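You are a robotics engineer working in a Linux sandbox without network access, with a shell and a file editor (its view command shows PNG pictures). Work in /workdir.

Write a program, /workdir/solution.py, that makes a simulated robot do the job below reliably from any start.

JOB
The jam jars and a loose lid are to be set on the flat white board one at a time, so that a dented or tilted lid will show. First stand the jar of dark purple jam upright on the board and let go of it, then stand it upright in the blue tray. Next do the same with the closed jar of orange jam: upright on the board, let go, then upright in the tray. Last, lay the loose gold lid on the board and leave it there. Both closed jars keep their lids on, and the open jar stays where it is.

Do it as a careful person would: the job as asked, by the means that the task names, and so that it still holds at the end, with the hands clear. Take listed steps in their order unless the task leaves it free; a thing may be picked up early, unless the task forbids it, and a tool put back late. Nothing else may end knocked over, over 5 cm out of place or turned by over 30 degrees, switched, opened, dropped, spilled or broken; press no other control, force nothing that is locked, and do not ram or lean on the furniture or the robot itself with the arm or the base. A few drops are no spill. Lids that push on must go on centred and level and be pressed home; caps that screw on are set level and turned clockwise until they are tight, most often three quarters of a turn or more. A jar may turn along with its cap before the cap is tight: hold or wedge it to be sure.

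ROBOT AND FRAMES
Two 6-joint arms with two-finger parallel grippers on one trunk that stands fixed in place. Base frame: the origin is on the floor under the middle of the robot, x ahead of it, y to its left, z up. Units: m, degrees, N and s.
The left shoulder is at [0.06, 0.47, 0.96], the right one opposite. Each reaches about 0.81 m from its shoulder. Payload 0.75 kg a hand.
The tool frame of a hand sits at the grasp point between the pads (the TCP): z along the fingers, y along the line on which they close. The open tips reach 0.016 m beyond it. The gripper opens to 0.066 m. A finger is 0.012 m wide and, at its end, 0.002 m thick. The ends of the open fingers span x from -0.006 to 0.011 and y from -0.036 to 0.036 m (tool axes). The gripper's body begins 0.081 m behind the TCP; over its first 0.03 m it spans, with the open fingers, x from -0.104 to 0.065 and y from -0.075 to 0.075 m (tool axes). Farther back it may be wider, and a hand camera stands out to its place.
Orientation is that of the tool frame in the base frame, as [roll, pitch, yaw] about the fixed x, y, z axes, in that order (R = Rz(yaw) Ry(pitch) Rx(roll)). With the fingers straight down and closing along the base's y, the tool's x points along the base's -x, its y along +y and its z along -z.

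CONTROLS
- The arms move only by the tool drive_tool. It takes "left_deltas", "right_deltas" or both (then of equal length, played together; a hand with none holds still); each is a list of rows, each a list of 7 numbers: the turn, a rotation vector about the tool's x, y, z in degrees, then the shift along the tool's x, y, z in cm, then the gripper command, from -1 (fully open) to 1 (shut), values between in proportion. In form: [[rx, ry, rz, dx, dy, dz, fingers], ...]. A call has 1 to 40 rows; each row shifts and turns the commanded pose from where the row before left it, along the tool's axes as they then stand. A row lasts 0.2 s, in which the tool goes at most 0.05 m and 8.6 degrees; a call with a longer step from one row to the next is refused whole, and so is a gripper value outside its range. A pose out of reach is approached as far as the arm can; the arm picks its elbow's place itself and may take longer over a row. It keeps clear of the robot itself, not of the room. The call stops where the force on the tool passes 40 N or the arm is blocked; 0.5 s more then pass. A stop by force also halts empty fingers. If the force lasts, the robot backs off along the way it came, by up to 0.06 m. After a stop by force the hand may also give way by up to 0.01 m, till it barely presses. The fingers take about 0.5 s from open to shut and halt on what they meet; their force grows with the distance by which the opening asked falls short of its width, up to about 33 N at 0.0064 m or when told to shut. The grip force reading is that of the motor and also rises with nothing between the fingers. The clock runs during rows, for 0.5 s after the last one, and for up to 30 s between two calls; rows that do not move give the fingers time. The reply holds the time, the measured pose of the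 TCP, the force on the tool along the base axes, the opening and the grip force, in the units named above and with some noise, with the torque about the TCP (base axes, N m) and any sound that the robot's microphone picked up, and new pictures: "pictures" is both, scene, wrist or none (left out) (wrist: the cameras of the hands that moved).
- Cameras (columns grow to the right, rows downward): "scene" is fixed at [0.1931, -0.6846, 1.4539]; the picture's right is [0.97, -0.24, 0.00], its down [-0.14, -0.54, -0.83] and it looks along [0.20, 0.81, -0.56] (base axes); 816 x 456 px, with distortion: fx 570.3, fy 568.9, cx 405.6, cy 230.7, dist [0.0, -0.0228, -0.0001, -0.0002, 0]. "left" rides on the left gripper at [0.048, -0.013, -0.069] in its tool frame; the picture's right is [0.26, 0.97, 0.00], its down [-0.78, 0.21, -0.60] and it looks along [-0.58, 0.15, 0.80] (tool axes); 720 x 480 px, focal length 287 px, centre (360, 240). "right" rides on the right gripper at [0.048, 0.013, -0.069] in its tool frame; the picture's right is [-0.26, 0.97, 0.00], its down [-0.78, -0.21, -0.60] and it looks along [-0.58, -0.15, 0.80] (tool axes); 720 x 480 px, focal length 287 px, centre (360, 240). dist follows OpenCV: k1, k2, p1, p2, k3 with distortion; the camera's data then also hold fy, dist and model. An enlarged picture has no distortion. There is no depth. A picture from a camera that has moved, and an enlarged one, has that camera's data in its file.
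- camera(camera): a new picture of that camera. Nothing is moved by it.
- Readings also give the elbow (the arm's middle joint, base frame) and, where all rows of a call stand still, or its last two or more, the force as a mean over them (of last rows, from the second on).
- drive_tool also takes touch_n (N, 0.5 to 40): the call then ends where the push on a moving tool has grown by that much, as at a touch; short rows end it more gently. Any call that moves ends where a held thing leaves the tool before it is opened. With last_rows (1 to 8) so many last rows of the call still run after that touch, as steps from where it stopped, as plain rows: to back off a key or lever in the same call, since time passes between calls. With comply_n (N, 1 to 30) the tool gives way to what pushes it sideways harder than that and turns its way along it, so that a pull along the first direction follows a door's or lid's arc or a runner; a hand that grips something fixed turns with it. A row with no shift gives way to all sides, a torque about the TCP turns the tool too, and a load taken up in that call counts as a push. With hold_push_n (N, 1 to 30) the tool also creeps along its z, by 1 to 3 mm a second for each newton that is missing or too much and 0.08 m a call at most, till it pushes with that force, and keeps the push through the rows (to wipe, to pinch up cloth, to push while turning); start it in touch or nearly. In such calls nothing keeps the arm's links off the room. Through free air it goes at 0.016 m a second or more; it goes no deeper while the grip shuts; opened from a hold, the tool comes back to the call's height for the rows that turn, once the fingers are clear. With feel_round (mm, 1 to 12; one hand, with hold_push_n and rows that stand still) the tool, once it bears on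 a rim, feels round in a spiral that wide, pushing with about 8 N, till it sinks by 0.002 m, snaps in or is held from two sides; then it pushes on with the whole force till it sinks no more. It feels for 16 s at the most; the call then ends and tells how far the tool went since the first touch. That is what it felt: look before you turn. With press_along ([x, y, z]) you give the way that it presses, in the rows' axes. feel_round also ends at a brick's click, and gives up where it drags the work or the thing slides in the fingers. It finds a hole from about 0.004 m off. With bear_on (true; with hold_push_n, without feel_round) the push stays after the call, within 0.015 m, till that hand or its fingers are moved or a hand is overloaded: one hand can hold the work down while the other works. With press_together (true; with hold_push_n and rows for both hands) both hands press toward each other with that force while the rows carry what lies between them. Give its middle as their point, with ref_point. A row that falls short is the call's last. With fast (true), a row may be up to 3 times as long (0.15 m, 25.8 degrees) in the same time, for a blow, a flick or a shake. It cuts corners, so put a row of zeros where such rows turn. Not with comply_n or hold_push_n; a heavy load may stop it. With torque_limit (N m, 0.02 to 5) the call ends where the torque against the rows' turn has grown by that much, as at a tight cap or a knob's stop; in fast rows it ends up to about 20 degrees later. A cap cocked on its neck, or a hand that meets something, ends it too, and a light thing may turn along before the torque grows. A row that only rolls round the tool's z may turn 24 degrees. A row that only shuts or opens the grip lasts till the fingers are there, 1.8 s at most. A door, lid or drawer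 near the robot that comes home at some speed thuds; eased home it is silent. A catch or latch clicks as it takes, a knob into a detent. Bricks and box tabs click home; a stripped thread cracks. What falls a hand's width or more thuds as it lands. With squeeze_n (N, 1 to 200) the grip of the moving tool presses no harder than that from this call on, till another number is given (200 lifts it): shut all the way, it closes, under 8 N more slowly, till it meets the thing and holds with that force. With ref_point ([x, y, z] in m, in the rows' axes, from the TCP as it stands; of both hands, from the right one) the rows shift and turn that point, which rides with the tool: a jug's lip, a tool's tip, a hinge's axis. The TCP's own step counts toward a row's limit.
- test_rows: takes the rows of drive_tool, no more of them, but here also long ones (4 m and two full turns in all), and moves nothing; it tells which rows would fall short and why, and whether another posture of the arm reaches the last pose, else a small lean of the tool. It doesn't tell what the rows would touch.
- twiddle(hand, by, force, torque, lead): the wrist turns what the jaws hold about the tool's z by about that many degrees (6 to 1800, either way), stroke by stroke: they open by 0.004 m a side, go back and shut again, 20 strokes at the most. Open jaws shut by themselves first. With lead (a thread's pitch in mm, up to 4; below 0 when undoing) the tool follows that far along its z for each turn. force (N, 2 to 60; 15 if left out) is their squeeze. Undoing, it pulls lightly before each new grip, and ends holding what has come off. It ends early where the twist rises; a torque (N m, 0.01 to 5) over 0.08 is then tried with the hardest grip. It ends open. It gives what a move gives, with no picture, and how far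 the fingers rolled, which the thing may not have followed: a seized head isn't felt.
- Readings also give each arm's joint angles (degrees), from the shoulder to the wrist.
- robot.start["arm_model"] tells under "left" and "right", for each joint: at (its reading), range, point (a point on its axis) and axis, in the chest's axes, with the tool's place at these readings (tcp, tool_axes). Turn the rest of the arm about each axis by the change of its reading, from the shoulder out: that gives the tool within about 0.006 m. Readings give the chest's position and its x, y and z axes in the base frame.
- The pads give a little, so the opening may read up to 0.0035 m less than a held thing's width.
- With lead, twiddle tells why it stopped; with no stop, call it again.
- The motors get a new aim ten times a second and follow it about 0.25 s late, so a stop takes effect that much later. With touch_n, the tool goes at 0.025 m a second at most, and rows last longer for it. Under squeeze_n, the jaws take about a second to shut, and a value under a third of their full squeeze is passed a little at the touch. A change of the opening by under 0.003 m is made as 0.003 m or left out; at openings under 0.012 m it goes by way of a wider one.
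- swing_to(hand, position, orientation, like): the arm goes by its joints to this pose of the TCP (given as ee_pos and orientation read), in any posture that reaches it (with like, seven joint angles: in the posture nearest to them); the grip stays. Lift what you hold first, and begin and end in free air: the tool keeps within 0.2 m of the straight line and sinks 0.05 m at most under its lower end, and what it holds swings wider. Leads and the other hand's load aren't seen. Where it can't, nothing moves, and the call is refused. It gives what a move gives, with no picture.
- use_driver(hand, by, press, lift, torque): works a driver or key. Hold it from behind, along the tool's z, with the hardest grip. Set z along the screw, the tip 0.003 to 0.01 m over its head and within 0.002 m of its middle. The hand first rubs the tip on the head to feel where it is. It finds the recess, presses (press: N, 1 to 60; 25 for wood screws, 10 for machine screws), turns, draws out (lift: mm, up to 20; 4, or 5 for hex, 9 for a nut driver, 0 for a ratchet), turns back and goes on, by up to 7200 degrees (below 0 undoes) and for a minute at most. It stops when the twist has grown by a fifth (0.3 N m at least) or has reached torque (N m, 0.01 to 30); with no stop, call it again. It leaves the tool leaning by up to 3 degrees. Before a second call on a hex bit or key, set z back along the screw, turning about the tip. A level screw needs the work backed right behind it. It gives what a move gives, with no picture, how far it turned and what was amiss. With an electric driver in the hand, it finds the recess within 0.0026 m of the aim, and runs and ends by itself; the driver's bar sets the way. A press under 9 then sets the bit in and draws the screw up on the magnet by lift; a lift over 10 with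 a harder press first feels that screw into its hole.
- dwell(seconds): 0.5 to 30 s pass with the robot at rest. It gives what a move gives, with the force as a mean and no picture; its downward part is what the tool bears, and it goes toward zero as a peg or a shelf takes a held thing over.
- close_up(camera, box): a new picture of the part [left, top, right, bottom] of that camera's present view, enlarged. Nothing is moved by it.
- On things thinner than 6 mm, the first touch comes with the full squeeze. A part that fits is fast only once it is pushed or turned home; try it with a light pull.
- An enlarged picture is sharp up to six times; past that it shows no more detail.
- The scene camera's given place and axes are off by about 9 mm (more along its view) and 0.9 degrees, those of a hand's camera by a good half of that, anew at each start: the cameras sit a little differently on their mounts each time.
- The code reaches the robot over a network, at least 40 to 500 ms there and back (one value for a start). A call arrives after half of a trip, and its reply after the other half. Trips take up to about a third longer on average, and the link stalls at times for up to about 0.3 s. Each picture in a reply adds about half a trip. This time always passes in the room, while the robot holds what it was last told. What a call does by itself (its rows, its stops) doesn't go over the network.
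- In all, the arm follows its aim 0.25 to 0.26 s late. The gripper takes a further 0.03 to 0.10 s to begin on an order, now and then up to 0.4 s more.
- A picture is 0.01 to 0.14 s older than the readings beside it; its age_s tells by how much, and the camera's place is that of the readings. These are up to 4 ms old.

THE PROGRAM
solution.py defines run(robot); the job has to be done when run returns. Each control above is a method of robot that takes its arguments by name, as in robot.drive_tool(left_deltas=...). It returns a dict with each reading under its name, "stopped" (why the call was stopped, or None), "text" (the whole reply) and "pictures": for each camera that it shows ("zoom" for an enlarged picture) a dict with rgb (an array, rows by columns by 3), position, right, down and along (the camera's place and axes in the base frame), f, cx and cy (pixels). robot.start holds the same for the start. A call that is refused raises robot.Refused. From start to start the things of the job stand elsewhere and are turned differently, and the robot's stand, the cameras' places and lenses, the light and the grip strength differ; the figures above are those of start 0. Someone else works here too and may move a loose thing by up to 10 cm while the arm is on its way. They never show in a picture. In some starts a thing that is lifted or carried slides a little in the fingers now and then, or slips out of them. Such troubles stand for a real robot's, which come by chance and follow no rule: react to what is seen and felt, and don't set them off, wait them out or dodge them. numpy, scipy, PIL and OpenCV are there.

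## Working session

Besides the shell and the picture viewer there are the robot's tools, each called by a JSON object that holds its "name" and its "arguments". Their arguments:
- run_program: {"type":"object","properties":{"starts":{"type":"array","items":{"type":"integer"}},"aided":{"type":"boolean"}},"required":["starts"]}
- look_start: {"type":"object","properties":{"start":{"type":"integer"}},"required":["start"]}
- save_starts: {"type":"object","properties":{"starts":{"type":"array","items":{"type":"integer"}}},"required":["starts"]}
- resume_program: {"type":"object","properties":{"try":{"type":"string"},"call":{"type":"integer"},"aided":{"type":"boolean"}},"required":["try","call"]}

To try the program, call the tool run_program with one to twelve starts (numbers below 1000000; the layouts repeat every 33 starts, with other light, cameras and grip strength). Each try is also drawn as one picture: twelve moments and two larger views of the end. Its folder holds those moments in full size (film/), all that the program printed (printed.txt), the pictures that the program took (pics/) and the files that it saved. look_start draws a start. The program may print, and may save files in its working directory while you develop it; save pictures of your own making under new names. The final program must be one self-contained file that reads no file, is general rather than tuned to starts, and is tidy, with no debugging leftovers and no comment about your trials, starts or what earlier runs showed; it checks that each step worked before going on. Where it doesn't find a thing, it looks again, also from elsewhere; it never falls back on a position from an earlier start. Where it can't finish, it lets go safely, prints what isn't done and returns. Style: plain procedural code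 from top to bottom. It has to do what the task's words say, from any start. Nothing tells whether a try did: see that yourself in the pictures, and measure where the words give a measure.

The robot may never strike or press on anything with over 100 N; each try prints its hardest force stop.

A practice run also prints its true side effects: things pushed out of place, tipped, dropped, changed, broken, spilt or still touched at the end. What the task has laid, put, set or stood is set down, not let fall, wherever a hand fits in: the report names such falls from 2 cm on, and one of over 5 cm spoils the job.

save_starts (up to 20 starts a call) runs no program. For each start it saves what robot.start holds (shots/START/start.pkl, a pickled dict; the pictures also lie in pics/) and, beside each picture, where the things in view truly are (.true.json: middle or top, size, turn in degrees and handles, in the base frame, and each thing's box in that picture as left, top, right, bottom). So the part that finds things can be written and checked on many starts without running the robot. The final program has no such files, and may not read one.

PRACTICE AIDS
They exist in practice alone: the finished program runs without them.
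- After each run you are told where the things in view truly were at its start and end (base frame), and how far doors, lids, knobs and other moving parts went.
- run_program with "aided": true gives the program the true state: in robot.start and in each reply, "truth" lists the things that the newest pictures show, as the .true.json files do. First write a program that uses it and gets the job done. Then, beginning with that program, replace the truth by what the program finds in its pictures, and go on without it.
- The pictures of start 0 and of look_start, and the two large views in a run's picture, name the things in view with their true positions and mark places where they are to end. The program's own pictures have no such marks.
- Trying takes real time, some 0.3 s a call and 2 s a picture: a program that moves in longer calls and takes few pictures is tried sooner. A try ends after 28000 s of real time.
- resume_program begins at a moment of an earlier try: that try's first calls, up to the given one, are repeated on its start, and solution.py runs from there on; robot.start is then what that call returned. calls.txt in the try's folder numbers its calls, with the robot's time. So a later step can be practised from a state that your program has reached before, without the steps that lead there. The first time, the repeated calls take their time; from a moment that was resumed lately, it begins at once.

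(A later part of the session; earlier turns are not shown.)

```bash
cd /workdir; sed -n 520,1080p solution.py
```

```text
        pose = fit.x
    good = (used & (np.abs(fit.fun[:20].reshape(4, 5)) < 1.2)).sum(1)
    face = filled(view, placed(rectangle(BOARD_SIZE - 0.008, BOARD_SIZE[2]), pose))
    face = (cv2.erode(face.astype(np.uint8), np.ones((7, 7), np.uint8)) * pale) > 0
    if face.sum() < 700 or abs(pose[3]) > 0.03 or np.abs(pose[4:]).max() > 0.14:
        return None
    detail = cv2.GaussianBlur(shade, (0, 0), 1) - cv2.GaussianBlur(shade, (0, 0), 2.5)
    marked = np.mean(np.abs(detail[face]) > 5 * grain + 0.006)
    if good.sum() < 11 or good.sum() < 0.7 * shown.sum() or np.sort(good)[1] < 2 or marked > 0.04:
        return None
    return {"pose": pose, "points": placed(rectangle(BOARD_SIZE, BOARD_SIZE[2]), pose), "whole": good.min() >= 2,
            "score": good.sum() - 0.5 * shown.sum() - 30 * marked}


def find_board(view, slack):
    """Pose of the white board; slack says how far (m) the counter may lie off where the view expects it."""
    images = shade_and_cover(view)
    fits = [fit_board(view, *images, pose, slack) for pose in board_candidates(view, *images)]
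    return max((fit for fit in fits if fit), key=lambda fit: fit["score"], default=None)


def find_open_jar(view, closed_jars):
    """Middle of the mouth of a jar of orange jam that is none of the closed ones."""
    mask = colour_masks(view)["orange"] * (view["colour"][..., 0] > 2.2 * view["colour"][..., 2])
    for centre in closed_jars:
        mask[filled(view, np.r_[ring(0.046, -JAR_LID_Z), ring(0.046, 0.007)] + centre)] = 0
    mask = cv2.morphologyEx(cv2.morphologyEx(mask, cv2.MORPH_OPEN, np.ones((3, 3))), cv2.MORPH_CLOSE, np.ones((11, 11)))
    jam = np.r_[ring(0.033, 0.003), ring(0.033, 0.072), ring(0.026, 0.086)]
    best = (0.4, None)
    for contour, _ in blob_outlines(view, mask, 300):
        corners = cv2.convexHull(contour.astype(np.float32))[:, 0]

        def misfit(place):
            outside = beyond_outline(corners, project(view, placed(jam, [*place, 0])))
            return np.where(outside > 0, outside, 0.3 * outside)

        place = on_level(view, contour.mean(0), COUNTER_Z + 0.045)[:2]
        place = least_squares(misfit, place, x_scale=1e-3, max_nfev=20).x
        region = filled(view, placed(jam, [*place, 0]))
        whole = cv2.contourArea(cv2.convexHull(project(view, placed(jam, [*place, 0])).astype(np.float32)))
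        share = mask[region].sum() / whole
        if in_work_area(place) and share > best[0] and cv2.contourArea(corners) < 1.25 * whole:
            best = (share, np.r_[place, COUNTER_Z + JAR_LID_Z])
    return best[1]


# ---- Moving the arms ----

HANDS = ("left", "right")
OTHER = {"left": "right", "right": "left"}
SIDE = {"left": 1, "right": -1}
SHOULDER = {"left": np.array([0.06, 0.47, 0.96]), "right": np.array([0.06, -0.47, 0.96])}
ARM_LENGTH, HAND_LENGTH = 0.606, 0.2
EASY_STRETCH, MOST_STRETCH = 0.51, 0.58
TRAVEL_Z = 1.04
# The likely size of an arm's errors: its seven joints' offsets, a shift, and a twist of the hand.
ERROR_SPREAD = np.r_[np.radians([1.0, 1.0, 0.0, 1.0, 2.2, 2.2, 2.2]), 0.002, 0.002, 0.003, np.radians([0.6, 0.6, 0.6])]
# How far friction lets each joint trail its command.
SLACK = np.radians([0.12, 0.9, 0.0, 0.45, 0.1, 0.22, 0.05])
# The fingers are sent only a little under a lid's width, so they cannot snap shut on a jar that leaves them.
OPEN, GRIP = -1.0, 1 - 2 * 0.0565 / OPEN_GAP


class Trouble(Exception):
    """A step did not work out."""


def error_map(state, hand, reading):
    """How an arm's errors (its joints' offsets, a shift and a twist) displace and turn the hand in a posture."""
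    model = state["arms"][hand]
    points, axes = np.vstack([model["point"], model["tcp"]]), np.array(model["axis"], float)
    for k, angle in enumerate(np.radians(np.subtract(reading[hand + "_joint angles"], model["at"]))):
        swing = turn(axes[k] * angle)
        points[k + 1:] = (points[k + 1:] - points[k]) @ swing.T + points[k]
        axes[k + 1:] = axes[k + 1:] @ swing.T
    joints = np.c_[np.cross(axes, points[-1] - points[:-1]), axes].T
    return np.c_[joints, np.eye(6, 3), np.r_[np.zeros((3, 3)), tool_pose(reading, hand)[1]]]


def hand_pose(state, hand):
    """The hand's place and axes, corrected by what is known of its arm's errors."""
    tcp, tool = tool_pose(state["reading"], hand)
    error = error_map(state, hand, state["reading"]) @ state["errors"][hand]
    return tcp + error[:3], turn(error[3:]) @ tool


def hand_axes(heading, tilt):
    """Fingers leaning from straight down by tilt toward a heading (radians), and closing across it."""
    return turn(UP * heading) @ turn([0, -tilt, 0]) @ np.diag([-1.0, 1.0, -1.0])


def bearing(hand, point):
    return np.arctan2(point[1] - SHOULDER[hand][1], point[0] - SHOULDER[hand][0])


def distance_out(hand, places):
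    return np.linalg.norm(places[..., :2] - SHOULDER[hand][:2], axis=-1)


def level(heading):
    return np.array([np.cos(heading), np.sin(heading), 0.0])


def stretch(hand, tcp, axes):
    """The distance from the shoulder to the wrist in a pose."""
    return np.linalg.norm(tcp - HAND_LENGTH * axes[:, 2] - SHOULDER[hand])


def forearm(hand, tcp, axes):
    """The direction from the elbow to the wrist in a pose."""
    arm = tcp - HAND_LENGTH * axes[:, 2] - SHOULDER[hand]
    slope = np.arcsin(arm[2] / np.linalg.norm(arm)) - np.arccos(min(np.linalg.norm(arm) / ARM_LENGTH, 1))
    return np.cos(slope) * level(np.arctan2(arm[1], arm[0])) + np.sin(slope) * UP


def wrist_bend(hand, tcp, axes):
    """How far the fingers dip below the line of the forearm, and how far they point aside from it (sines)."""
    along = forearm(hand, tcp, axes)
    aside = np.cross(UP, along) / np.linalg.norm(along[:2])
    return axes[:, 2] @ np.cross(aside, along), axes[:, 2] @ aside


def penalty(excess, unit):
    """A cost that grows with the square of an excess, and is nil without one."""
    return (np.maximum(excess, 0) / unit) ** 2


def strain(hand, name, tcp, axes):
    """A cost for holding a thing in a pose: the arm loses its feel when its elbow or its wrist is nearly straight."""
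    reach, (dip, aside) = stretch(hand, tcp, axes), wrist_bend(hand, tcp, axes)
    bend, easy = np.hypot(dip, aside), EASY_STRETCH + 0.025 * (name == "loose")
    if reach > MOST_STRETCH + 0.008 or dip < -0.3 * abs(aside) or bend < 0.12:
        return np.inf
    return penalty(reach - easy, 0.015) + penalty(0.25 - bend, 0.06) + penalty(-dip, 0.1)


def drive(state, hand, rows, **options):
    """Runs rows, and keeps track of where each joint's command now lies in the slack of its friction."""
    rows, before = np.array(rows, float), state["reading"]
    options[hand + "_deltas"] = np.c_[rows, np.full(len(rows), state["grip"][hand])].tolist()
    try:
        reply = state["robot"].drive_tool(**options)
    except state["robot"].Refused as refusal:
        raise Trouble(f"a move of the {hand} hand was refused: {refusal}")
    state["reading"], state["settled"][hand] = {**before, **reply}, not rows.any()
    tool = tool_pose(before, hand)[1]
    asked = np.r_[tool @ rows[:, 3:].sum(0) / 100, tool @ np.radians(rows[:, :3].sum(0))]
    asked = np.linalg.lstsq(error_map(state, hand, before)[:, :7], asked, rcond=0.01)[0]
    turned = np.radians(np.subtract(reply[hand + "_joint angles"], before[hand + "_joint angles"]))
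    slack = np.where(np.abs(turned) > 0.006, np.sign(turned) * SLACK, state["slack"][hand] + asked - turned)
    state["slack"][hand] = np.clip(slack, -SLACK, SLACK) * (not reply["stopped"])
    return reply["stopped"]


def step_toward(state, hand, tcp, axes, pace):
    """One soft call toward a pose. A joint that has to turn back is helped across the slack of its friction."""
    now, tool = hand_pose(state, hand)
    wish = np.r_[tcp - now, Rotation.from_matrix(axes @ tool.T).as_rotvec()]
    jacobian = error_map(state, hand, state["reading"])[:, :7]
    needed = np.linalg.lstsq(jacobian, wish, rcond=0.01)[0]
    extra = np.clip(np.sign(needed) * SLACK - state["slack"][hand], -1.5 * np.abs(needed), 1.5 * np.abs(needed))
    wish += jacobian @ extra
    tool = tool_pose(state["reading"], hand)[1]
    way, swing = wish[:3], tool.T @ wish[3:]
    count = min(38, int(max(np.linalg.norm(way) / pace, np.linalg.norm(swing) / np.radians(7))) + 1)
    shares = np.r_[0.5, np.ones(count - 1), 0.5] / count if count > 1 else np.ones(1)
    rows = []
    for share in shares:
        rows.append([*np.degrees(swing * share), *(100 * share * tool.T @ way)])
        tool = tool @ turn(swing * share)
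    return drive(state, hand, rows)


def move(state, hand, tcp, axes, within=0.004, pace=0.04, calls=5):
    """Goes to a pose and corrects for the lag of the soft joints. Far out, their friction alone can stop a call."""
    stops = 0
    for _ in range(calls):
        far = stretch(hand, tcp, axes) > EASY_STRETCH - 0.015 and state["grip"][hand] == GRIP
        stopped = step_toward(state, hand, tcp, axes, min(pace, 0.006) if far or stops else pace)
        now, tool = hand_pose(state, hand)
        stops += bool(stopped)
        if state["grip"][hand] == GRIP and not holding(state, hand):
            raise Trouble(f"the {hand} hand lost what it held")
        if stopped and (stops > 2 or stretch(hand, now, tool) < EASY_STRETCH - 0.025):
            raise Trouble(f"the {hand} hand was stopped")
        if np.linalg.norm(now - tcp) < within and Rotation.from_matrix(tool.T @ axes).magnitude() < 0.025:
            return
    if np.linalg.norm(now - tcp) > 0.025:
        raise Trouble(f"the {hand} hand did not get where it should")


def travel(state, hand, tcp, axes, within=0.01):
    """Takes an empty hand to a pose by way of the free air above the jars."""
    now, tool = hand_pose(state, hand)
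    if np.linalg.norm(now - tcp) < within and Rotation.from_matrix(tool.T @ axes).magnitude() < 0.04:
        return
    if now[2] < TRAVEL_Z - 0.02:
        move(state, hand, in_reach(hand, np.r_[now[:2], TRAVEL_Z], tool), tool, within=0.02)
    if tcp[2] < TRAVEL_Z - 0.02:
        move(state, hand, in_reach(hand, np.r_[tcp[:2], TRAVEL_Z], axes), axes, within=0.02)
    move(state, hand, tcp, axes, within)


def in_reach(hand, tcp, axes):
    """The pose's place, drawn in toward the shoulder where the arm would be too straight."""
    for _ in range(60):
        if stretch(hand, tcp, axes) <= MOST_STRETCH - 0.005:
            break
        tcp = tcp - 0.005 * level(bearing(hand, tcp))
    return tcp


def set_grip(state, hand, grip, squeeze=200):
    state["grip"][hand] = grip
    drive(state, hand, np.zeros((2, 6)), squeeze_n=squeeze)


def holding(state, hand):
    return state["grip"][hand] == GRIP and 0.0578 < state["reading"][hand + "_finger_gap"] < 0.064


def park(state):
    for hand in sorted(HANDS, key=lambda hand: -hand_pose(state, hand)[0][2]):
        travel(state, hand, *overview(hand), within=0.03)


# ---- Looking over the counter ----

JARS = ("purple", "orange", "open")
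HEIGHT = {"purple": JAR_LID_Z, "orange": JAR_LID_Z, "loose": 0.0075}
SIZE = {"board": BOARD_SIZE, "tray": TRAY_SIZE}
TRAY_FLOOR = 0.004
UPRIGHT = np.cos(np.radians(12))
# Poses for looking at a point: a step aside, the height, and a step toward it.
LOOKOUTS = ((0, 1.16, 0), (0, 1.17, -0.06), (-0.10, 1.18, 0), (0.10, 1.13, 0.02), (0, 1.08, 0.05), (0.16, 1.2, -0.04))
# Poses for looking down on the counter with the left hand: x, y, z, and heading and tilt in degrees.
OVERVIEWS = ((0.27, 0.30, 1.19, -10, 10), (0.19, 0.10, 1.19, -45, 8), (0.27, 0.18, 1.18, 0, 0),
             (0.19, 0.16, 1.19, -45, -8), (0.30, 0.12, 1.13, 15, 15))
# Points across the counter that a camera is turned to, one after another, while a thing has not been seen.
SWEEP = ((0.6, 0.05), (0.4, 0.05), (0.5, 0.2), (0.5, -0.1), (0.35, 0.0))


def view_of(state, hand, picture, reading):
    """A hand camera's picture, with its pose corrected by what is known of that hand's errors."""
    view = make_view(picture, reading, hand, state["mount"][hand])
    mapping = error_map(state, hand, reading)
    error = mapping @ state["errors"][hand]
    tcp, twist = view["tcp"] + error[:3], turn(error[3:])
    return dict(view, tcp=tcp, tool=twist @ view["tool"], axes=view["axes"] @ twist.T, error_map=mapping,
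                position=tcp + twist @ (view["position"] - view["tcp"]))


def photograph(state, hand):
    if not state["settled"][hand]:
        drive(state, hand, np.zeros((1, 6)))
    try:
        return state["robot"].camera(camera=hand)["pictures"][hand], state["reading"]
    except state["robot"].Refused as refusal:
        raise Trouble(f"the {hand} camera gave no picture: {refusal}")


def look(state, hand):
    return view_of(state, hand, *photograph(state, hand))


def lookout(hand, point, variant=0):
    """A pose on the hand's own side, clear of the other hand's work, from which a point shows above the fingers."""
    aside, height, closer = LOOKOUTS[variant]
    heading = bearing(hand, point)
    distance = np.clip(np.linalg.norm(point[:2] - SHOULDER[hand][:2]) - 0.27, 0.27, 0.38) + closer
    tcp = np.r_[SHOULDER[hand][:2], height] + distance * level(heading)
    tcp += aside * level(heading + SIDE[hand] * np.pi / 2)
    way = np.r_[point[:2], COUNTER_Z + 0.03] - tcp
    tilt = np.arctan2(np.linalg.norm(way[:2]) + 0.07, 0.02 - way[2]) - np.radians(11)
    return tcp, hand_axes(np.arctan2(way[1], way[0]), max(tilt, 0.0))


def overview(hand, variant=0):
    """A pose high above the counter. The first one is where an idle hand rests."""
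    x, y, z, heading, tilt = OVERVIEWS[variant]
    return np.array([x, y * SIDE[hand], z]), hand_axes(np.radians(heading * SIDE[hand]), np.radians(tilt))


def close_look(hand, point):
    """A pose just above the jars' height from which a point shows at short range."""
    heading = bearing(hand, point)
    for tilt in np.radians(np.arange(10, 46, 5)):
        axes = hand_axes(heading, tilt)
        tcp = np.r_[point[:2], 1.01] - level(heading) * ((1.065 - point[2]) * np.tan(tilt + 0.3) - 0.065)
        if stretch(hand, tcp, axes) < EASY_STRETCH + 0.04:
            break
    return in_reach(hand, tcp, axes), axes


def sightings(view):
    """The things that a view shows well: for each, its lid's middle and axis, or its four corners."""
    seen = {}
    for lid in find_lids(view):
        sight = lid["centre"] - view["position"]
        if lid["kind"] and lid["seen"] > 0.8 and sight[2] < -0.35 * np.linalg.norm(sight):
            seen[lid["kind"]] = dict(lid, points=lid["centre"][None])
    for name, found in (("board", find_board(view, 0.01)), ("tray", find_tray(view, 0.01))):
        if found and found["whole"]:
            seen[name] = found
    return seen


def model_points(name, pose):
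    return placed(rectangle(SIZE[name], SIZE[name][2]) if name in SIZE else np.array([UP * HEIGHT[name]]), pose)


def pose_from(points):
    side = points[0] - points[1 % len(points)]
    return np.r_[points.mean(0)[:2], np.arctan2(side[1], side[0])]


def adjust(records):
    """Finds the arms' errors and the things' poses with which all sightings agree."""
    names = sorted({name for _, _, seen in records for name in seen})
    poses = []
    for name in names:
        guesses = np.array([pose_from(seen[name]["points"]) for _, _, seen in records if name in seen])
        poses.append(guesses[np.linalg.norm(guesses[:, :2] - np.median(guesses[:, :2], 0), axis=1).argmin()])

    def unpack(x):
        errors, places = x[:26].reshape(2, 13) * ERROR_SPREAD, poses + x[26:].reshape(-1, 3) * 0.1
        return dict(zip(HANDS, errors)), dict(zip(names, places))

    def misfit(x):
        errors, places = unpack(x)
        parts = []
        for hand, view, seen in records:
            error = view["error_map"] @ errors[hand]
            twist = turn(error[3:])
            for name, found in seen.items():
                pose = places[name]
                expected = (model_points(name, pose) - view["tcp"] - error[:3]) @ twist + view["tcp"] - view["position"]
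                if np.cos(pose_from(found["points"])[2] - pose[2]) < 0:
                    expected = np.roll(expected, 2, axis=0)
                sight = found["points"] - view["position"]
                ranges, wanted = (np.linalg.norm(v, axis=1, keepdims=True) for v in (sight, expected))
                noise = np.hypot(0.008, 0.0015 / ranges) * np.sqrt(len(sight))
                parts.append((sight / ranges - expected / wanted) / noise)
                parts.append((ranges / wanted - 1) / 0.03 / np.sqrt(len(sight)))
                if "axis" in found and ranges < 0.2:
                    parts.append((twist @ found["axis"])[:2] / 0.025)
        misfits = np.concatenate([part.ravel() for part in parts])
        return np.r_[x, np.sign(misfits) * softness * np.sqrt(np.log1p((misfits / softness) ** 2))]

    x = np.zeros(26 + 3 * len(names))
    for softness in (6, 2):
        x = least_squares(misfit, x, max_nfev=15).x
    return unpack(x)


def survey(state):
    """Looks over the counter with both hands; calibrates their cameras and finds where everything stands."""
    robot, shots, records = state["robot"], [], []

    def shoot(hand, pose):
        travel(state, hand, *pose)
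        shots.append((hand, *photograph(state, hand)))

    def study():
        for hand, picture, reading in shots[len(records):]:
            view = view_of(state, hand, picture, reading)
            records.append((hand, view, sightings(view)))

    def count(name):
        return sum(name in seen for _, _, seen in records)

    def guess(name):
        return np.median([seen[name]["points"].mean(0) for _, _, seen in records if name in seen], axis=0)

    park(state)
    for hand in HANDS:
        pictures = [(robot.start["pictures"][hand], robot.start)]
        for variant in range(len(OVERVIEWS)):
            shoot(hand, overview(hand, variant))
            pictures.append(shots[-1][1:])
            mount, share = calibrate_mount([make_view(*picture, hand, np.zeros(3)) for picture in pictures])
            if share > (1, 1, 0.8, 0.65, 0.5)[variant]:
                break
        else:
            raise Trouble(f"the {hand} camera does not show its fingertips")
        state["mount"][hand] = mount
        travel(state, hand, *overview(hand), within=0.03)
    study()
    for variant in (3, 4):
        for hand in HANDS:
            if not all(count(name) for name in ("board", *HEIGHT)):
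                shoot(hand, overview(hand, variant))
                study()
                travel(state, hand, *overview(hand), within=0.03)
    for name in ("tray", "board"):
        for hand in HANDS:
            for variant, point in zip((0, 3, 2, 4, 5), SWEEP):
                shoot(hand, lookout(hand, guess(name) if count(name) else np.array(point), variant))
                study()
                if name in records[-1][2]:
                    break
        if not count(name):
            raise Trouble(f"the {name} was not found")
    for hand in HANDS:
        jars = [guess(name) for name in ("purple", "orange") if count(name)]
        for place in [guess("board")] + sorted(jars, key=lambda jar: np.linalg.norm(jar - SHOULDER[hand]))[:1]:
            shoot(hand, close_look(hand, place))
        travel(state, hand, *overview(hand), within=0.03)
    study()
    state["errors"], poses = adjust(records)
    for name, pose in poses.items():
        state["things"][name] = model_points(name, pose)[0] if name in HEIGHT else pose
    closed = [state["things"][name] for name in ("purple", "orange") if name in poses]
    places = [find_open_jar(view_of(state, *shot), closed) for shot in shots]
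    places = [place for place in places if place is not None]
    if places:
        state["things"]["open"] = np.median(places, axis=0)


def inside(state, goal, points):
    """How far points lie inside the board or the tray, seen from above (below 0: outside)."""
    pose = state["things"][goal]
    local = np.abs((np.asarray(points)[..., :2] - pose[:2]) @ turn(UP * pose[2])[:2, :2]) - SIZE[goal][:2] / 2
    return -np.linalg.norm(np.maximum(local, 0), axis=-1) - np.minimum(local.max(-1), 0)


def support_height(state, places):
    """How high above the counter the surface at places is."""
    on_board, in_tray = inside(state, "board", places) > 0, inside(state, "tray", places) > 0
    return np.maximum(on_board * BOARD_SIZE[2], in_tray * TRAY_FLOOR)


def note_lids(state, view, wanted):
    """Gives the places of the wanted lids that a view shows, and notes those well away from where they were thought."""
    seen = {}
    for lid in sorted(find_lids(view), key=lambda lid: -lid["seen"]):
        name, sight = lid["kind"], lid["centre"] - view["position"]
        distance = np.linalg.norm(sight)
        if name not in wanted or name in seen or lid["seen"] < 0.75 or sight[2] > -0.3 * distance:
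            continue
        z = COUNTER_Z + support_height(state, lid["centre"]) + HEIGHT[name]
        centre = view["position"] + sight * (z - view["position"][2]) / sight[2]
        if abs(lid["centre"][2] - z) < 0.012 + 0.04 * distance and in_work_area(centre):
            seen[name] = centre
            if np.linalg.norm(centre - state["things"].get(name, np.inf)) > 0.006 + 0.03 * distance ** 2 / -sight[2]:
                state["things"][name] = centre
    return seen


def evidence_for(state, view, name, reach=np.inf):
    """What in a view speaks for a jar, leaving out the other things that are within a reach of the camera."""
    others = [other for other in (*JARS, "loose")
              if other != name and np.linalg.norm(state["things"].get(other, np.inf) - view["position"]) < reach]
    shapes = [LID_SHAPE * 1.1 if other == "loose" else np.vstack(JAR_RINGS) for other in others]
    return jar_evidence(view, name, [state["things"][other] + shape for other, shape in zip(others, shapes)])


def spot_in(state, view, name):
    """If a view shows a thing, notes where its lid is and gives its axis."""
    place = note_lids(state, view, (name, "purple", "orange")).get(name)
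    standing = place is not None
    if standing:
        state["things"][name] = place
    if name != "loose":
        evidence = evidence_for(state, view, name)
        jar = fit_jar(view, evidence, place, UP) if standing else find_jar(view, evidence)
        if jar and jar["axis"][2] < (UPRIGHT if standing else 0.9):
            state["things"][name] = jar["centre"]
            return jar["axis"]
    return UP if standing else None


def search(state, name):
    """Looks for a thing from where the hands are, then toward where it was last seen, then all over the counter."""
    last = state["things"].get(name)
    hands = sorted(HANDS, key=lambda hand: 0 if last is None else np.linalg.norm(last - SHOULDER[hand]))
    looks = [(hand, None) for hand in sorted(HANDS, key=lambda hand: hand_pose(state, hand)[0][2])]
    if last is not None:
        looks += [(hand, lookout(hand, last)) for hand in hands]
    looks += [(hand, overview(hand, variant)) for variant in (1, 2, 0, 3, 4) for hand in hands]
    if last is not None:
        looks += [(hand, close_look(hand, last)) for hand in hands] + [(hand, lookout(hand, last, 5)) for hand in hands]
    for hand, pose in looks:
        if pose:
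            travel(state, OTHER[hand], *overview(OTHER[hand]), within=0.03)
            travel(state, hand, *pose, within=0.02)
        axis = spot_in(state, look(state, hand), name)
        if axis is not None:
            return axis
    raise Trouble(f"the {name} lid was not found")


def goal_in_view(state, view, goal):
    """Checks the board or the tray against a view and notes a new pose if it was moved; False if it does not show."""
    pose = state["things"][goal]
    if goal == "board":
        found = fit_board(view, *shade_and_cover(view), np.r_[pose, 0, 0, 0], 0.004) or find_board(view, 0.004)
    else:
        blue = colour_masks(view)["blue"] > 0
        wide, narrow = (filled(view, placed(TRAY_SHAPE * [scale, scale, 1], pose)) for scale in (1.1, 0.9))
        bare = view["colour"].min(2) > 0.6
        if blue[narrow].mean() > 0.4 and blue[~wide].sum() < 0.03 * blue.sum() and bare[narrow].mean() < 0.1:
            return True
        found = find_tray(view, 0.004)
    if not found or not found["whole"]:
        return False
    sight = found["points"] - view["position"]
    seen = pose_from(view["position"] + sight * (COUNTER_Z + SIZE[goal][2] - view["position"][2]) / sight[:, 2:])
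    if np.linalg.norm(seen[:2] - pose[:2]) > 0.008 or abs(np.sin(seen[2] - pose[2])) > 0.1:
        state["things"][goal] = seen
    return True


# ---- Planning ----

# Where in the tool's frame a fallen jar's lid is held, and the distances at which the hand stops on its way in.
PIVOT = np.array([0.003, 0.0, 0.006])
FALLEN_STAGES = (0.1, 0.048, 0.018, 0.0)


def gripper_points():
    """Points on the open fingers, the gripper's body, its camera and the wrist, in the tool's frame."""
    points = []
    for back in np.arange(0, 0.097, 0.012):
        for x in (max(-0.001 - 0.36 * back, -0.03), min(0.009 + 0.19 * back, 0.025)):
            points += [[x, side * y, 0.016 - back] for side in (-1, 1) for y in (0.033, min(0.036 + 0.5 * back, 0.075))]
    points += [[x, y, z] for x in np.linspace(-0.104, 0.065, 8) for y in np.linspace(-0.075, 0.075, 7)
               for z in (-0.081, -0.111)]
    points += [[x, y, -0.06] for x in (0.04, 0.06) for y in (-0.025, 0, 0.025)]
    points += [[x, y, z] for x in (-0.05, 0.05) for y in (-0.05, 0, 0.05) for z in (-0.15, -0.19, -0.23)]
    return np.array(points)


GRIPPER = gripper_points()


def arm_points(hand, tcp, axes):
    elbow = np.linspace(0, ARM_LENGTH / 2, 8)[:, None] * forearm(hand, tcp, axes)
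    return np.r_[tcp + GRIPPER @ axes.T, tcp - HAND_LENGTH * axes[:, 2] - elbow]


def watch_goal(state, plan, held=None):
    """Has the idle hand look at the board or the tray, from a place that is out of the working hand's way."""
    hand, worker, goal = OTHER[plan["hand"]], plan["hand"], plan["goal"]
    busy = np.concatenate([arm_points(worker, *pose) for pose in plan["poses"] + [hand_pose(state, worker)]])
    poses = []
    if goal:
        poses = [lookout(hand, state["things"][goal], variant) for variant in range(len(LOOKOUTS))]
        poses.append(overview(hand, 3))
    for pose in [pose for pose in poses if cdist(arm_points(hand, *pose), busy).min() > 0.085] + [overview(hand)]:
        travel(state, hand, *pose, within=0.02)
        view = look(state, hand)
        if goal and goal_in_view(state, view, goal):
            note_lids(state, view, {"purple", "orange"} - {held})
            return


def clearance(state, name, tcp, axes):
    """The least gap between the gripper and the things round it, apart from the one that it handles."""
    points = tcp + GRIPPER @ axes.T
    height, in_tray, finger = points[:, 2] - COUNTER_Z, inside(state, "tray", points), GRIPPER[:, 2] > -0.05
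```

```bash
cd /workdir; sed -n 1080,1630p solution.py
```

```text
    height, in_tray, finger = points[:, 2] - COUNTER_Z, inside(state, "tray", points), GRIPPER[:, 2] > -0.05
    gaps = [height[~finger].min() - BOARD_SIZE[2],
            np.maximum(np.where(finger, np.abs(in_tray - 0.002) - 0.002, -in_tray), height - TRAY_SIZE[2]).min()]
    for jar in JARS:
        if jar != name and jar in state["things"]:
            offset = points - state["things"][jar]
            gaps.append(np.maximum(np.linalg.norm(offset[:, :2], axis=1) - JAR_RADIUS, offset[:, 2] - 0.007).min())
    return min(gaps)


def grip_point(name, tilt):
    """Where in the tool's frame a lid's middle is to be: the tips end just under a jar's lid, or over the counter."""
    depth = 0.005 if name == "loose" else 0.013
    ahead = 0.003 if name == "loose" else 0.0
    return FINGER_TIP[1] * [1, 0, 1] + hand_axes(0, tilt).T @ [ahead, 0, depth]


def approach_stages(name):
    """Distance back and up from the grasp for each stop on the way in."""
    if name == "loose":
        return (0.04, 0.07), (0.02, 0.022), (0.008, 0.007), (0, 0)
    return (0.07, 0.06), (0.03, 0.016), (0.013, 0.005), (0, 0)


def stance(state, hand, name, centre, tilt, rise):
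    """The cheapest heading for holding a lid at a place, and its cost; the hand also has to get in and out there."""
    best = (np.inf, None)
    for swerve in np.radians([0, 12, -12, 25, -25, 40, -40]):
        heading = bearing(hand, centre) + swerve
        axes = hand_axes(heading, tilt)
        tcp = centre - axes @ grip_point(name, tilt)
        cost = 3 * abs(swerve) + max(strain(hand, name, tcp, axes), strain(hand, name, tcp + UP * rise, axes))
        if cost >= best[0]:
            continue
        way_in = [tcp - back * level(heading) + up * UP for back, up in approach_stages(name)]
        gap = min(clearance(state, name, place, axes) for place in way_in)
        cost += penalty(0.025 - gap, 0.01)
        if gap > 0.004 and cost < best[0]:
            best = (cost, heading)
    return best


def tray_spots(state, name):
    """Places for a jar in the tray. The first jar gets the farther of two that lie well apart and are easy to reach."""
    room = TRAY_SIZE[:2] / 2 - JAR_RADIUS - 0.017
    grid = np.array([[x, y, 0] for x in np.linspace(-1, 1, 5) for y in np.linspace(-1, 1, 7)]) * [*room, 0]
    spots = placed(grid, state["things"]["tray"])[:, :2]
    cost = np.min([penalty(distance_out(hand, spots) - 0.62, 0.04)
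                   + penalty(distance_out(hand, state["things"]["board"]) - 0.62, 0.02) for hand in HANDS], axis=0)
    cost += 0.5 * np.max(np.abs(grid[:, :2]) / room, axis=1) ** 2
    there = [state["things"][jar][:2] for jar in JARS if jar != name and jar in state["things"]
             and inside(state, "tray", state["things"][jar]) > 0]
    apart = np.linalg.norm(spots[:, None] - (np.array(there) if there else spots), axis=2)
    crowding = np.where(apart < 0.092, np.inf, penalty(0.125 - apart, 0.015))
    if there:
        cost = cost + crowding.sum(1)
    else:
        way = np.linalg.norm(spots - state["things"]["board"][:2], axis=1)
        cost = cost + np.min(cost + crowding + 20 * np.maximum(way - way[:, None], 0), axis=1)
    return [(cost[k], spots[k]) for k in np.argsort(cost)[:6] if np.isfinite(cost[k])]


def free_spots(state, name, near):
    """Places round a point where a thing can stand for a while: flat, clear, and not toward the counter's edge."""
    things = state["things"]
    spots = near[:2] + np.mgrid[-0.18:0.181:0.015, -0.18:0.181:0.015].reshape(2, -1).T
    on_board, in_tray = inside(state, "board", spots), inside(state, "tray", spots)
    gaps = [np.abs(in_tray) - JAR_RADIUS - 0.006, np.where(on_board > 0.026, 0.015, -on_board - JAR_RADIUS)]
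    gaps += [np.linalg.norm(spots - things[other][:2], axis=1) - 2 * JAR_RADIUS - 0.012 * (other != "loose")
             for other in (*JARS, "loose") if other != name and other in things]
    gap = np.min(gaps, axis=0)
    cost = np.linalg.norm(spots - near[:2], axis=1) / 0.03 + penalty(0.025 - gap, 0.012)
    toward_edge = (spots[:, 0] < min(things["board"][0], things[name][0])) | (np.abs(spots[:, 1]) > 0.4)
    cost[(gap < 0.008) | toward_edge] = np.inf
    chosen = []
    for k in np.argsort(cost):
        if np.isfinite(cost[k]) and all(np.linalg.norm(spots[k] - spot) > 0.05 for _, spot in chosen):
            chosen.append((cost[k], spots[k]))
    return chosen[:12]


def goal_centres(state, name, goal, near):
    """Where the lid's middle may be once the thing stands on its goal (with none: near a point), and the costs."""
    if goal == "board":
        spots = [(0.0, state["things"]["board"][:2])]
    else:
        spots = tray_spots(state, name) if goal else free_spots(state, name, near)
    return [(cost, np.r_[spot, COUNTER_Z + support_height(state, spot) + HEIGHT[name]]) for cost, spot in spots]


def best_end(state, hand, name, centres, tilt):
    """The cost, the lid's place and the hand's heading of the easiest way to set a thing down."""
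    options = [(extra, centre, *stance(state, hand, name, centre, tilt, 0.05)) for extra, centre in centres]
    return min(((extra + cost, centre, heading) for extra, centre, cost, heading in options),
               key=lambda option: option[0], default=(np.inf, None, None))


def plan_transfer(state, name, start, goal, near=None, hands=HANDS):
    """Chooses the hand and the tilt with which a thing can be both taken and set down; None if there are none."""
    best, centres = (np.inf,), goal_centres(state, name, goal, near)
    for hand in hands:
        for tilt in np.radians(np.arange(20, 67, 4)):
            cost, heading = stance(state, hand, name, start, tilt, 0.04)
            cost += ((np.degrees(tilt) - 30) / 14) ** 2 + 4 * state["setbacks"][hand]
            if cost < best[0]:
                end_cost, end, end_heading = best_end(state, hand, name, centres, tilt)
                if np.isfinite(end_cost) and name != "loose":
                    # A far arm lifts a jar well only while it also moves outward.
                    outward = distance_out(hand, end) - distance_out(hand, start)
                    far = stretch(hand, start, hand_axes(heading, tilt)) - 0.47
                    cost += penalty(far, 0.01 if goal == "tray" else 0.02) * np.interp(outward, (0.05, 0.1), (1, 0))
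                if cost + end_cost < best[0]:
                    best = (cost + end_cost, hand, tilt, [(start, heading), (end, end_heading)])
    if not np.isfinite(best[0]):
        return None
    _, hand, tilt, ends = best
    poses = [(np.r_[place[:2], z] - back * level(heading), hand_axes(heading, tilt))
             for place, heading in ends for z, back in ((place[2], 0), (TRAVEL_Z, 0), (TRAVEL_Z, 0.07))]
    return {"hand": hand, "tilt": tilt, "heading": ends[0][1], "poses": poses, "goal": goal, "near": near}


def plan_watched(state, name, goal):
    """Plans the way to the goal, or else to a place nearer to it; the idle hand checks that nothing has moved."""
    things, watched = state["things"], None
    for _ in range(3):
        plan = plan_transfer(state, name, things[name], goal)
        plan = plan or plan_transfer(state, name, things[name], None, (things[name][:2] + things[goal][:2]) / 2)
        if plan is None:
            raise Trouble(f"no hand can take the {name} lid to the {goal}")
        if watched != (plan["hand"], *things[goal], *things[name]):
            watched = (plan["hand"], *things[goal], *things[name])
            watch_goal(state, plan)
    return plan


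def fallen_clearance(state, name, axis, tcp, axes):
    """The least gap between the gripper and everything round it, the body of a fallen jar included."""
    points = tcp + GRIPPER @ axes.T
    local = (points - state["things"][name]) @ jar_axes(axis)
    body = np.maximum(np.linalg.norm(local[:, :2], axis=1) - JAR_RADIUS, np.abs(local[:, 2] + 0.062) - 0.04)
    ground = points[:, 2] - COUNTER_Z - support_height(state, points)
    return min(clearance(state, name, tcp, axes) + 0.005, body.min(), ground.min())


def fallen_grips(axis):
    """Hand axes that close across the lid of a fallen jar, on a line that is not steep; each with a cost."""
    for around in np.radians(np.arange(0, 360, 10)):
        across = jar_axes(axis) @ level(around)
        for angle in np.radians(np.arange(-120, 121, 10)):
            fingers = turn(across * angle) @ -axis
            if abs(across[2]) < 0.72 and fingers[2] < -0.25:
                cost = (across[2] / 0.4) ** 2 + penalty(abs(angle) - 1.5, 0.35)
                yield cost, np.c_[np.cross(across, fingers), across, fingers]


def plan_righting(state, name, axis):
    """Chooses how to take a fallen jar by its lid, where to let it swing upright, and how to stand it down."""
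    centre = state["things"][name]
    hang = centre - 0.05 * axis
    by_rim = abs(inside(state, "tray", hang)) < 0.09
    hang[2] = COUNTER_Z + (TRAY_SIZE[2] if by_rim else BOARD_SIZE[2]) + 0.112
    options = []
    for hand in HANDS:
        plan = plan_transfer(state, name, hang, None, hang, [hand])
        for cost, axes in fallen_grips(axis) if plan else ():
            roll = axes[:, 1] @ level(bearing(hand, centre) + np.pi / 2)
            cost += 1 - roll + 4 * state["setbacks"][hand]
            cost += max(strain(hand, name, place - axes @ PIVOT, axes) for place in (centre, hang))
            if roll > -0.4 and np.isfinite(cost):
                way_in = [(centre - axes @ (PIVOT + UP * back), axes) for back in FALLEN_STAGES]
                gap = min(fallen_clearance(state, name, axis, *pose) for pose in way_in)
                if gap > 0.001:
                    poses = plan["poses"] + way_in + [(hang - axes @ PIVOT, axes)]
                    options.append((cost + penalty(0.016 - gap, 0.005), dict(plan, axes=axes, poses=poses)))
    if not options:
        raise Trouble(f"no hand can reach the lid of the fallen {name} jar")
    plan = min(options, key=lambda option: option[0])[1]
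    watch_goal(state, plan)
    return plan


# ---- Taking hold ----

def nearest_lid(view, place, within):
    """The lid that a view shows best close to where one is expected."""
    near = np.linalg.norm(place - view["position"]) < NEAR
    expected = fit_lid(view, goldness(view, near), free_pixels(view, 3).astype(np.float32), place)
    lids = find_lids(view) + ([dict(expected, kind=None)] if expected and expected["seen"] > 0.6 else [])
    lids = [lid for lid in lids if np.linalg.norm(lid["centre"] - place) < within]
    return max(lids, key=lambda lid: lid["seen"] + 0.1 * bool(lid["kind"]), default=None)


def at_like_range(view, seen, known):
    """A lid's place as seen, but at about its known range: between the fingers, its width is hard to judge."""
    sight = seen - view["position"]
    distance, wanted = np.linalg.norm(sight), np.linalg.norm(known - view["position"])
    return view["position"] + sight * np.clip(distance, wanted - 0.0015, wanted + 0.0015) / distance


def back_away(state, hand):
    """Lifts the open fingers off a lid and draws them back to where the camera has it in view."""
    tcp, axes = hand_pose(state, hand)
    move(state, hand, tcp + 0.03 * UP, axes, within=0.01, pace=0.012)
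    move(state, hand, tcp + 0.05 * np.cross(UP, axes[:, 1]) + 0.05 * UP, axes, within=0.012, pace=0.02)


def grasp(state, name, plan):
    """Closes in on a lid by the hand's own camera and shuts the fingers on it."""
    hand, axes = plan["hand"], hand_axes(plan["heading"], plan["tilt"])
    ahead, planned = level(plan["heading"]), state["things"][name]
    centre, stages = planned, approach_stages(name)
    for number, (back, up) in enumerate(stages):
        offset = up * UP - back * ahead - axes @ grip_point(name, plan["tilt"])
        across, along = ((0.012, 0.015), (0.0012, 0.004), (0.001, 0.003), (0.0015, 0.002))[number]
        for _ in range(6):
            if number == 0:
                travel(state, hand, centre + offset, axes)
            else:
                move(state, hand, centre + offset, axes, within=0.002, pace=0.012, calls=2)
            view = look(state, hand)
            lid = nearest_lid(view, centre, 0.03 if number == 0 else 0.015)
            if lid is None and number == 3:
                lid = {"centre": centre, "kind": name}
            if lid is None or lid["kind"] not in (name, None) or np.linalg.norm(lid["centre"] - planned) > 0.035:
                raise Trouble(f"the {name} lid is not where it was")
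            centre = lid["centre"] if number < 2 else at_like_range(view, lid["centre"], centre)
            error = turn(-UP * plan["heading"]) @ (centre + offset - view["tcp"])
            if abs(error[1]) < across and abs(error[2]) < along and abs(error[0]) < 1.5 * along:
                break
        else:
            if abs(error[1]) > across + 0.001 or np.linalg.norm(error) > 2.5 * along:
                raise Trouble(f"the {hand} hand did not line up with the {name} lid")
    # The lid's height is known, so what it seems to be off by is an error of the arm.
    offsets = COUNTER_Z + support_height(state, centre + ring(0.02, 0, 8)) + HEIGHT[name] - centre[2]
    correction = np.clip(offsets[np.abs(offsets).argmin()], -0.005, 0.005)
    state["errors"][hand][9] += correction
    state["things"][name] = centre + correction * UP
    set_grip(state, hand, GRIP, 15 if name == "loose" else 200)
    if not holding(state, hand):
        raise Trouble(f"the fingers missed the {name} lid")


def grasp_fallen(state, name, axis, plan):
    """Closes in on the lid of a fallen jar along the fingers, and shuts them across it."""
    hand, axes, centre = plan["hand"], plan["axes"], state["things"][name]
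    tolerances = np.array([[12, 12, 15], [4, 2, 6], [3, 2, 5], [3, 3, 3]]) / 1000
    for number, (back, within) in enumerate(zip(FALLEN_STAGES, tolerances)):
        for _ in range(5):
            if number == 0:
                travel(state, hand, centre - axes @ (PIVOT + UP * back), axes)
            else:
                move(state, hand, centre - axes @ (PIVOT + UP * back), axes, within=0.002, pace=0.012, calls=2)
            view = look(state, hand)
            evidence = evidence_for(state, view, name, np.linalg.norm(centre - view["position"]) if number else np.inf)
            jar = fit_jar(view, evidence, centre, axis)
            if jar is None:
                jar = find_jar(view, evidence) if number < 2 else {"centre": centre, "axis": axis}
            if not jar or np.linalg.norm(jar["centre"] - state["things"][name]) > 0.045 or jar["axis"] @ axis < 0.85:
                raise Trouble(f"the fallen {name} jar is not where it was")
            centre = jar["centre"]
            if number < 2 and jar["jam"] > 0.06:
                axis = jar["axis"]
                axes = turn(np.cross(axis, axes[:, 1]) * (axis @ axes[:, 1])) @ axes
            error = np.abs(axes.T @ (centre - view["tcp"]) - PIVOT - UP * back)
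            if np.all(error < within) and np.abs(view["tool"][:, 1] @ axes[:, ::2]).sum() < 0.08:
                break
        else:
            if np.any(error > 2 * within):
                raise Trouble(f"the {hand} hand did not line up with the fallen {name} jar")
    plan["near"] = plan["near"] + (centre - state["things"][name]) * [1, 1, 0]
    state["things"][name], plan["axes"] = centre, axes
    set_grip(state, hand, GRIP)
    if not holding(state, hand):
        raise Trouble(f"the fingers missed the fallen {name} jar")


def swing_upright(state, name, plan):
    """Lifts a fallen jar's lid over its middle, turns the hand level and eases the grip till the jar hangs straight."""
    hand, hang = plan["hand"], plan["near"]
    taken, levelled = plan["axes"], hand_axes(plan["heading"], plan["tilt"])
    for place, axes in ((state["things"][name] + 0.025 * UP, taken), (hang, taken), (hang, levelled)):
        haul(state, hand, place - axes @ PIVOT, axes)
    state["things"][name] = hang
    for squeeze in (9, 6.5, 4.5):
        set_grip(state, hand, GRIP, squeeze)
        view = look(state, hand)
        lid = nearest_lid(view, view["tcp"] + view["tool"] @ PIVOT, 0.025)
        if lid and lid["axis"][2] > np.cos(0.12):
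            break
    set_grip(state, hand, GRIP)


# ---- Carrying and setting down ----

def lid_in_hand(state, hand, name, tilt):
    """Where the held lid's middle is in the tool's frame."""
    view = look(state, hand)
    lid = nearest_lid(view, view["tcp"] + view["tool"] @ grip_point(name, tilt), 0.025)
    if not holding(state, hand):
        raise Trouble(f"the {name} lid slipped out of the fingers")
    return grip_point(name, tilt) if lid is None else (view["tool"].T @ (lid["centre"] - view["tcp"])) * [1, 0, 1]


def lifted(state, name, plan, end, height):
    """Where a thing is lifted to. A far arm lifts best by its elbow alone, which also takes the thing outward."""
    hand, start = plan["hand"], state["things"][name]
    place = np.r_[start[:2], COUNTER_Z + height + HEIGHT[name]]
    way = np.clip(distance_out(hand, end) - distance_out(hand, start) + 0.008, 0, 0.55 * max(place[2] - start[2], 0))
    drifted = place + way * level(bearing(hand, start))
    free = abs(inside(state, "tray", drifted)) > JAR_RADIUS + 0.003
    return drifted if free and stretch(hand, start, hand_axes(plan["heading"], plan["tilt"])) > 0.46 else place


def stops_on(state, track):
    """Which points of a track to stop at, none over an edge; and how high each must be for the leg that follows it."""
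    on_board, in_tray = inside(state, "board", track), inside(state, "tray", track)
    over_edge = (np.abs(on_board + 0.012) < 0.022) | (np.abs(in_tray) < JAR_RADIUS)
    length = np.r_[0, np.cumsum(np.linalg.norm(np.diff(track[:, :2], axis=0), axis=1))]
    stops = [0]
    while stops[-1] < len(track) - 1:
        ahead = np.arange(stops[-1] + 1, len(track))
        cost = np.abs(length[ahead] - length[stops[-1]] - 0.05) + 0.06 * over_edge[ahead] - 0.025 * (ahead == ahead[-1])
        stops.append(ahead[cost.argmin()])
    tray_top = np.where(in_tray < JAR_RADIUS + 0.01, TRAY_SIZE[2], TRAY_FLOOR)
    tops = np.maximum(BOARD_SIZE[2] * (on_board > -JAR_RADIUS - 0.015), tray_top * (in_tray > -JAR_RADIUS - 0.015))
    return stops, np.maximum.accumulate(tops)[stops[1:] + stops[-1:]] + 0.014


def exposure(state, track):
    """The length of a track over edges, where a dropped jar would topple; toward the counter's front counts most."""
    on_board, ahead = inside(state, "board", track), inside(state, "board", track + [0.001, 0, 0])
    risk = (np.abs(on_board + 0.012) < 0.018) * (0.65 + 0.35 * (ahead - on_board) / 0.001)
    risk += 0.5 * (np.abs(inside(state, "tray", track)) < JAR_RADIUS)
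    return risk[1:] @ np.linalg.norm(np.diff(track[:, :2], axis=0), axis=1)


def route(state, name, plan, end, end_heading):
    """Stops (place, heading) for carrying a thing low, clear of the other things."""
    things, hand, tilt, start = state["things"], plan["hand"], plan["tilt"], state["things"][name]
    across = np.cross(UP, end - start) / (np.linalg.norm((end - start)[:2]) + 1e-6)
    swerves = plan["heading"] - bearing(hand, start), end_heading - bearing(hand, end)
    shares, best = np.linspace(0, 1, 31)[:, None], (np.inf, None)
    for bulge in (0, 0.03, -0.03, 0.06, -0.06, 0.1, -0.1, 0.14, -0.14):
        track = start + shares * (end - start) + bulge * np.sin(np.pi * shares) * across
        if track[:, 0].min() < min(start[0], end[0]) - 0.01:
            continue
        for least in (0, 0.07, 0.135):
            first = lifted(state, name, plan, end, max(stops_on(state, track)[1][0], least))
            places = track + (1 - shares) * (first - start)
            stops, heights = stops_on(state, places)
            places[stops, 2] = COUNTER_Z + HEIGHT[name] + np.maximum(heights, least)
            places = np.stack([np.interp(range(len(places)), stops, places[stops, k]) for k in range(3)], axis=1)
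            headings = [bearing(hand, place) for place in places] + np.interp(shares[:, 0], (0, 1), swerves)
            poses = [(place - hand_axes(heading, tilt) @ grip_point(name, tilt), hand_axes(heading, tilt))
                     for place, heading in zip(places[::2], headings[::2])]
            gaps = [np.linalg.norm(places[2:, :2] - things[jar][:2], axis=1).min() - 2 * JAR_RADIUS
                    for jar in JARS if jar != name and jar in things and least < 0.13]
            gap = min(gaps + [clearance(state, name, *pose) for pose in poses])
            cost = 40 * max(heights[-1], least) + 20 * least + 10 * abs(bulge) + penalty(0.03 - gap, 0.012)
            cost += min(max(strain(hand, name, *pose) for pose in poses), 40) / 4
            cost += 0 if name == "loose" else 60 * exposure(state, places)
            if gap > 0.004 and cost < best[0] and max(stretch(hand, *pose) for pose in poses) < MOST_STRETCH + 0.012:
                best = (cost, [(places[k], headings[k]) for k in stops])
    if best[1] is None:
        raise Trouble(f"there is no free way for the {name} lid")
    return best[1]


def haul(state, hand, tcp, axes):
    """Takes a held thing to about a pose, but not too low."""
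    for _ in range(5):
        move(state, hand, tcp, axes, within=0.011, pace=0.015, calls=6)
        if hand_pose(state, hand)[0][2] > tcp[2] - 0.005:
            return


def carry_to(state, name, plan, end, end_heading):
    """Lifts the held thing and takes it over a place; gives the pose for setting it down, or None if the goal moved."""
    hand, tilt, goal, things = plan["hand"], plan["tilt"], plan["goal"], state["things"]
    held = gripped = lid_in_hand(state, hand, name, tilt)
    goal_pose = things.get(goal)
    for place, heading in route(state, name, plan, end, end_heading):
        if goal and np.linalg.norm(held - gripped) > 0.008 and np.linalg.norm((things[name] - end)[:2]) > 0.06:
            raise Trouble(f"the {name} lid has slid in the fingers")
        axes = hand_axes(heading, tilt)
        haul(state, hand, place - axes @ held, axes)
        things[name], plan["heading"] = place, heading
        before, held = held, lid_in_hand(state, hand, name, tilt)
        if (axes @ (before - held))[2] > 0.003:
            haul(state, hand, place - axes @ held, axes)
        if goal and goal_in_view(state, look(state, OTHER[hand]), goal) and things[goal] is not goal_pose:
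            return None
    return end - axes @ held, axes


def deliver(state, name, plan):
    """Carries the held thing to its goal, which the other hand watches, and lowers it until it stands there."""
    hand, goal = plan["hand"], plan["goal"]
    for _ in range(4):
        centres = goal_centres(state, name, goal, plan["near"])
        cost, end, end_heading = best_end(state, hand, name, centres, plan["tilt"])
        if not np.isfinite(cost):
            raise Trouble(f"there is no place for the {name} lid with this grip")
        pose = carry_to(state, name, plan, end, end_heading)
        if pose:
            left_over = lower(state, hand, *pose)
            state["things"][name] = end + left_over * UP
            if not holding(state, hand):
                raise Trouble(f"the {name} lid slipped out of the fingers")
            if abs(left_over) < 0.009 or not goal:
                return
            before = state["things"][goal]
            watch_goal(state, plan, name)
            if left_over < 0 and state["things"][goal] is before:
                return
    raise Trouble(f"the {name} lid does not come to rest on the {goal}")


def lower(state, hand, tcp, axes):
    """Lowers the held thing in small steps till it is borne, and takes the push off. Gives the height left over tcp."""
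    stalled = 0.0
    for _ in range(40):
        before = hand_pose(state, hand)[0]
        gap, aside = before[2] - tcp[2], np.linalg.norm((tcp - before)[:2])
        step = 0.001 if gap > 0.003 and aside > max(0.003, gap / 2) else np.clip(gap / 2.5, 0.003, 0.01)
        stopped = step_toward(state, hand, np.r_[(tcp if gap > 0.003 else before)[:2], before[2] - step], axes, 0.005)
        sunk = before[2] - hand_pose(state, hand)[0][2]
        stalled = 0.0 if stopped or sunk > 0.45 * step else stalled + step - sunk
        signs = int(gap - sunk < 0.003) + int(state["reading"][hand + "_force"][2] > 4)
        if not holding(state, hand) or stalled > (0.04, 0.018, 0.005)[signs]:
            break
    if stalled > 0:
        drive(state, hand, [[0, 0, 0, *(100 * min(stalled, 0.012) * tool_pose(state["reading"], hand)[1].T @ UP)]])
    return hand_pose(state, hand)[0][2] - tcp[2]


def stands_on(state, hand, name, goal):
    """Checks by the hand that let go of it that a thing stands upright and well inside its goal."""
    view = look(state, hand)
    lid = nearest_lid(view, state["things"][name], 0.04)
    if lid is None:
        return False
    floor, margin = (BOARD_SIZE[2], 0.03) if goal == "board" else (TRAY_FLOOR, JAR_RADIUS)
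    state["things"][name] = np.r_[lid["centre"][:2], COUNTER_Z + support_height(state, lid["centre"]) + HEIGHT[name]]
    return (abs(lid["centre"][2] - COUNTER_Z - floor - HEIGHT[name]) < 0.009 and lid["axis"][2] > np.cos(0.14)
            and inside(state, goal, lid["centre"]) > margin)


def recover(state, name, plan):
    """After a mishap: sets down what is still held on the nearest free spot. Tells whether it did."""
    hand = plan["hand"]
    if not holding(state, hand):
        return False
    try:
        deliver(state, name, dict(plan, goal=None, near=hand_pose(state, hand)[0]))
    except Trouble:
        if holding(state, hand):
            tcp, axes = hand_pose(state, hand)
            lower(state, hand, np.r_[tcp[:2], COUNTER_Z + support_height(state, tcp) + HEIGHT[name]], axes)
    return holding(state, hand)


def let_go(state, hand):
    """Opens the fingers and takes the hand clear of what it held."""
    if state["grip"][hand] == GRIP:
        set_grip(state, hand, OPEN)
    for _ in range(3):
        try:
            if hand_pose(state, hand)[0][2] < TRAVEL_Z - 0.05:
                back_away(state, hand)
            return
        except Trouble as trouble:
            print(f"Trying again: {trouble}")


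# ---- The job ----

STEPS = (("purple", "board"), ("purple", "tray"), ("orange", "board"), ("orange", "tray"), ("loose", "board"))
END_PLACES = (("purple", "tray"), ("orange", "tray"), ("loose", "board"))


def transfer(state, name, goal):
    """Stands a thing on its goal and lets go of it. A fallen jar is first stood up; a failed step is tried again."""
    state["setbacks"], unplanned = dict.fromkeys(HANDS, 0), 0
    for attempt in range(9):
        plan, set_down = None, True
        try:
            axis = search(state, name) if attempt or name not in state["things"] else UP
            if axis[2] < UPRIGHT:
                plan = plan_righting(state, name, axis)
                grasp_fallen(state, name, axis, plan)
                swing_upright(state, name, plan)
            else:
                plan = plan_watched(state, name, goal)
                grasp(state, name, plan)
            deliver(state, name, plan)
        except Trouble as trouble:
            unplanned += plan is None
            if unplanned > 2:
                raise
            print(f"Trying again: {trouble}")
            if plan is None:
                park(state)
                continue
            state["setbacks"][plan["hand"]] += 1
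            set_down = recover(state, name, plan)
        let_go(state, plan["hand"])
        if set_down and stands_on(state, plan["hand"], name, goal):
            return
    raise Trouble(f"the {name} lid could not be brought to the {goal}")


def in_place(state, name, goal):
    """Looks once more whether a thing stands on its goal."""
    return search(state, name)[2] > 0.8 and inside(state, goal, state["things"][name]) > 0.015


def run(robot):
    state = {"robot": robot, "reading": robot.start, "arms": robot.start["arm_model"], "things": {},
             "grip": dict.fromkeys(HANDS, OPEN), "settled": dict.fromkeys(HANDS, False)}
    for key, size in (("mount", 3), ("errors", 13), ("slack", 7)):
        state[key] = {hand: np.zeros(size) for hand in HANDS}
    to_do = list(STEPS)
    try:
        survey(state)
        for _ in range(3):
            while to_do:
                transfer(state, *to_do[0])
                to_do.pop(0)
            to_do = list(END_PLACES)
            park(state)
            for step in END_PLACES:
                if in_place(state, *step):
                    to_do.remove(step)
            if not to_do:
                break
    except Trouble as trouble:
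        print(f"Stopped: {trouble}")
    for name, goal in to_do:
        print(f"Not done: the {name} {'lid' if name == 'loose' else 'jar'} to the {goal}")
    if not to_do:
        print("Done.")
    try:
        park(state)
    except Trouble as trouble:
        print(f"The hands are not parked: {trouble}")
```

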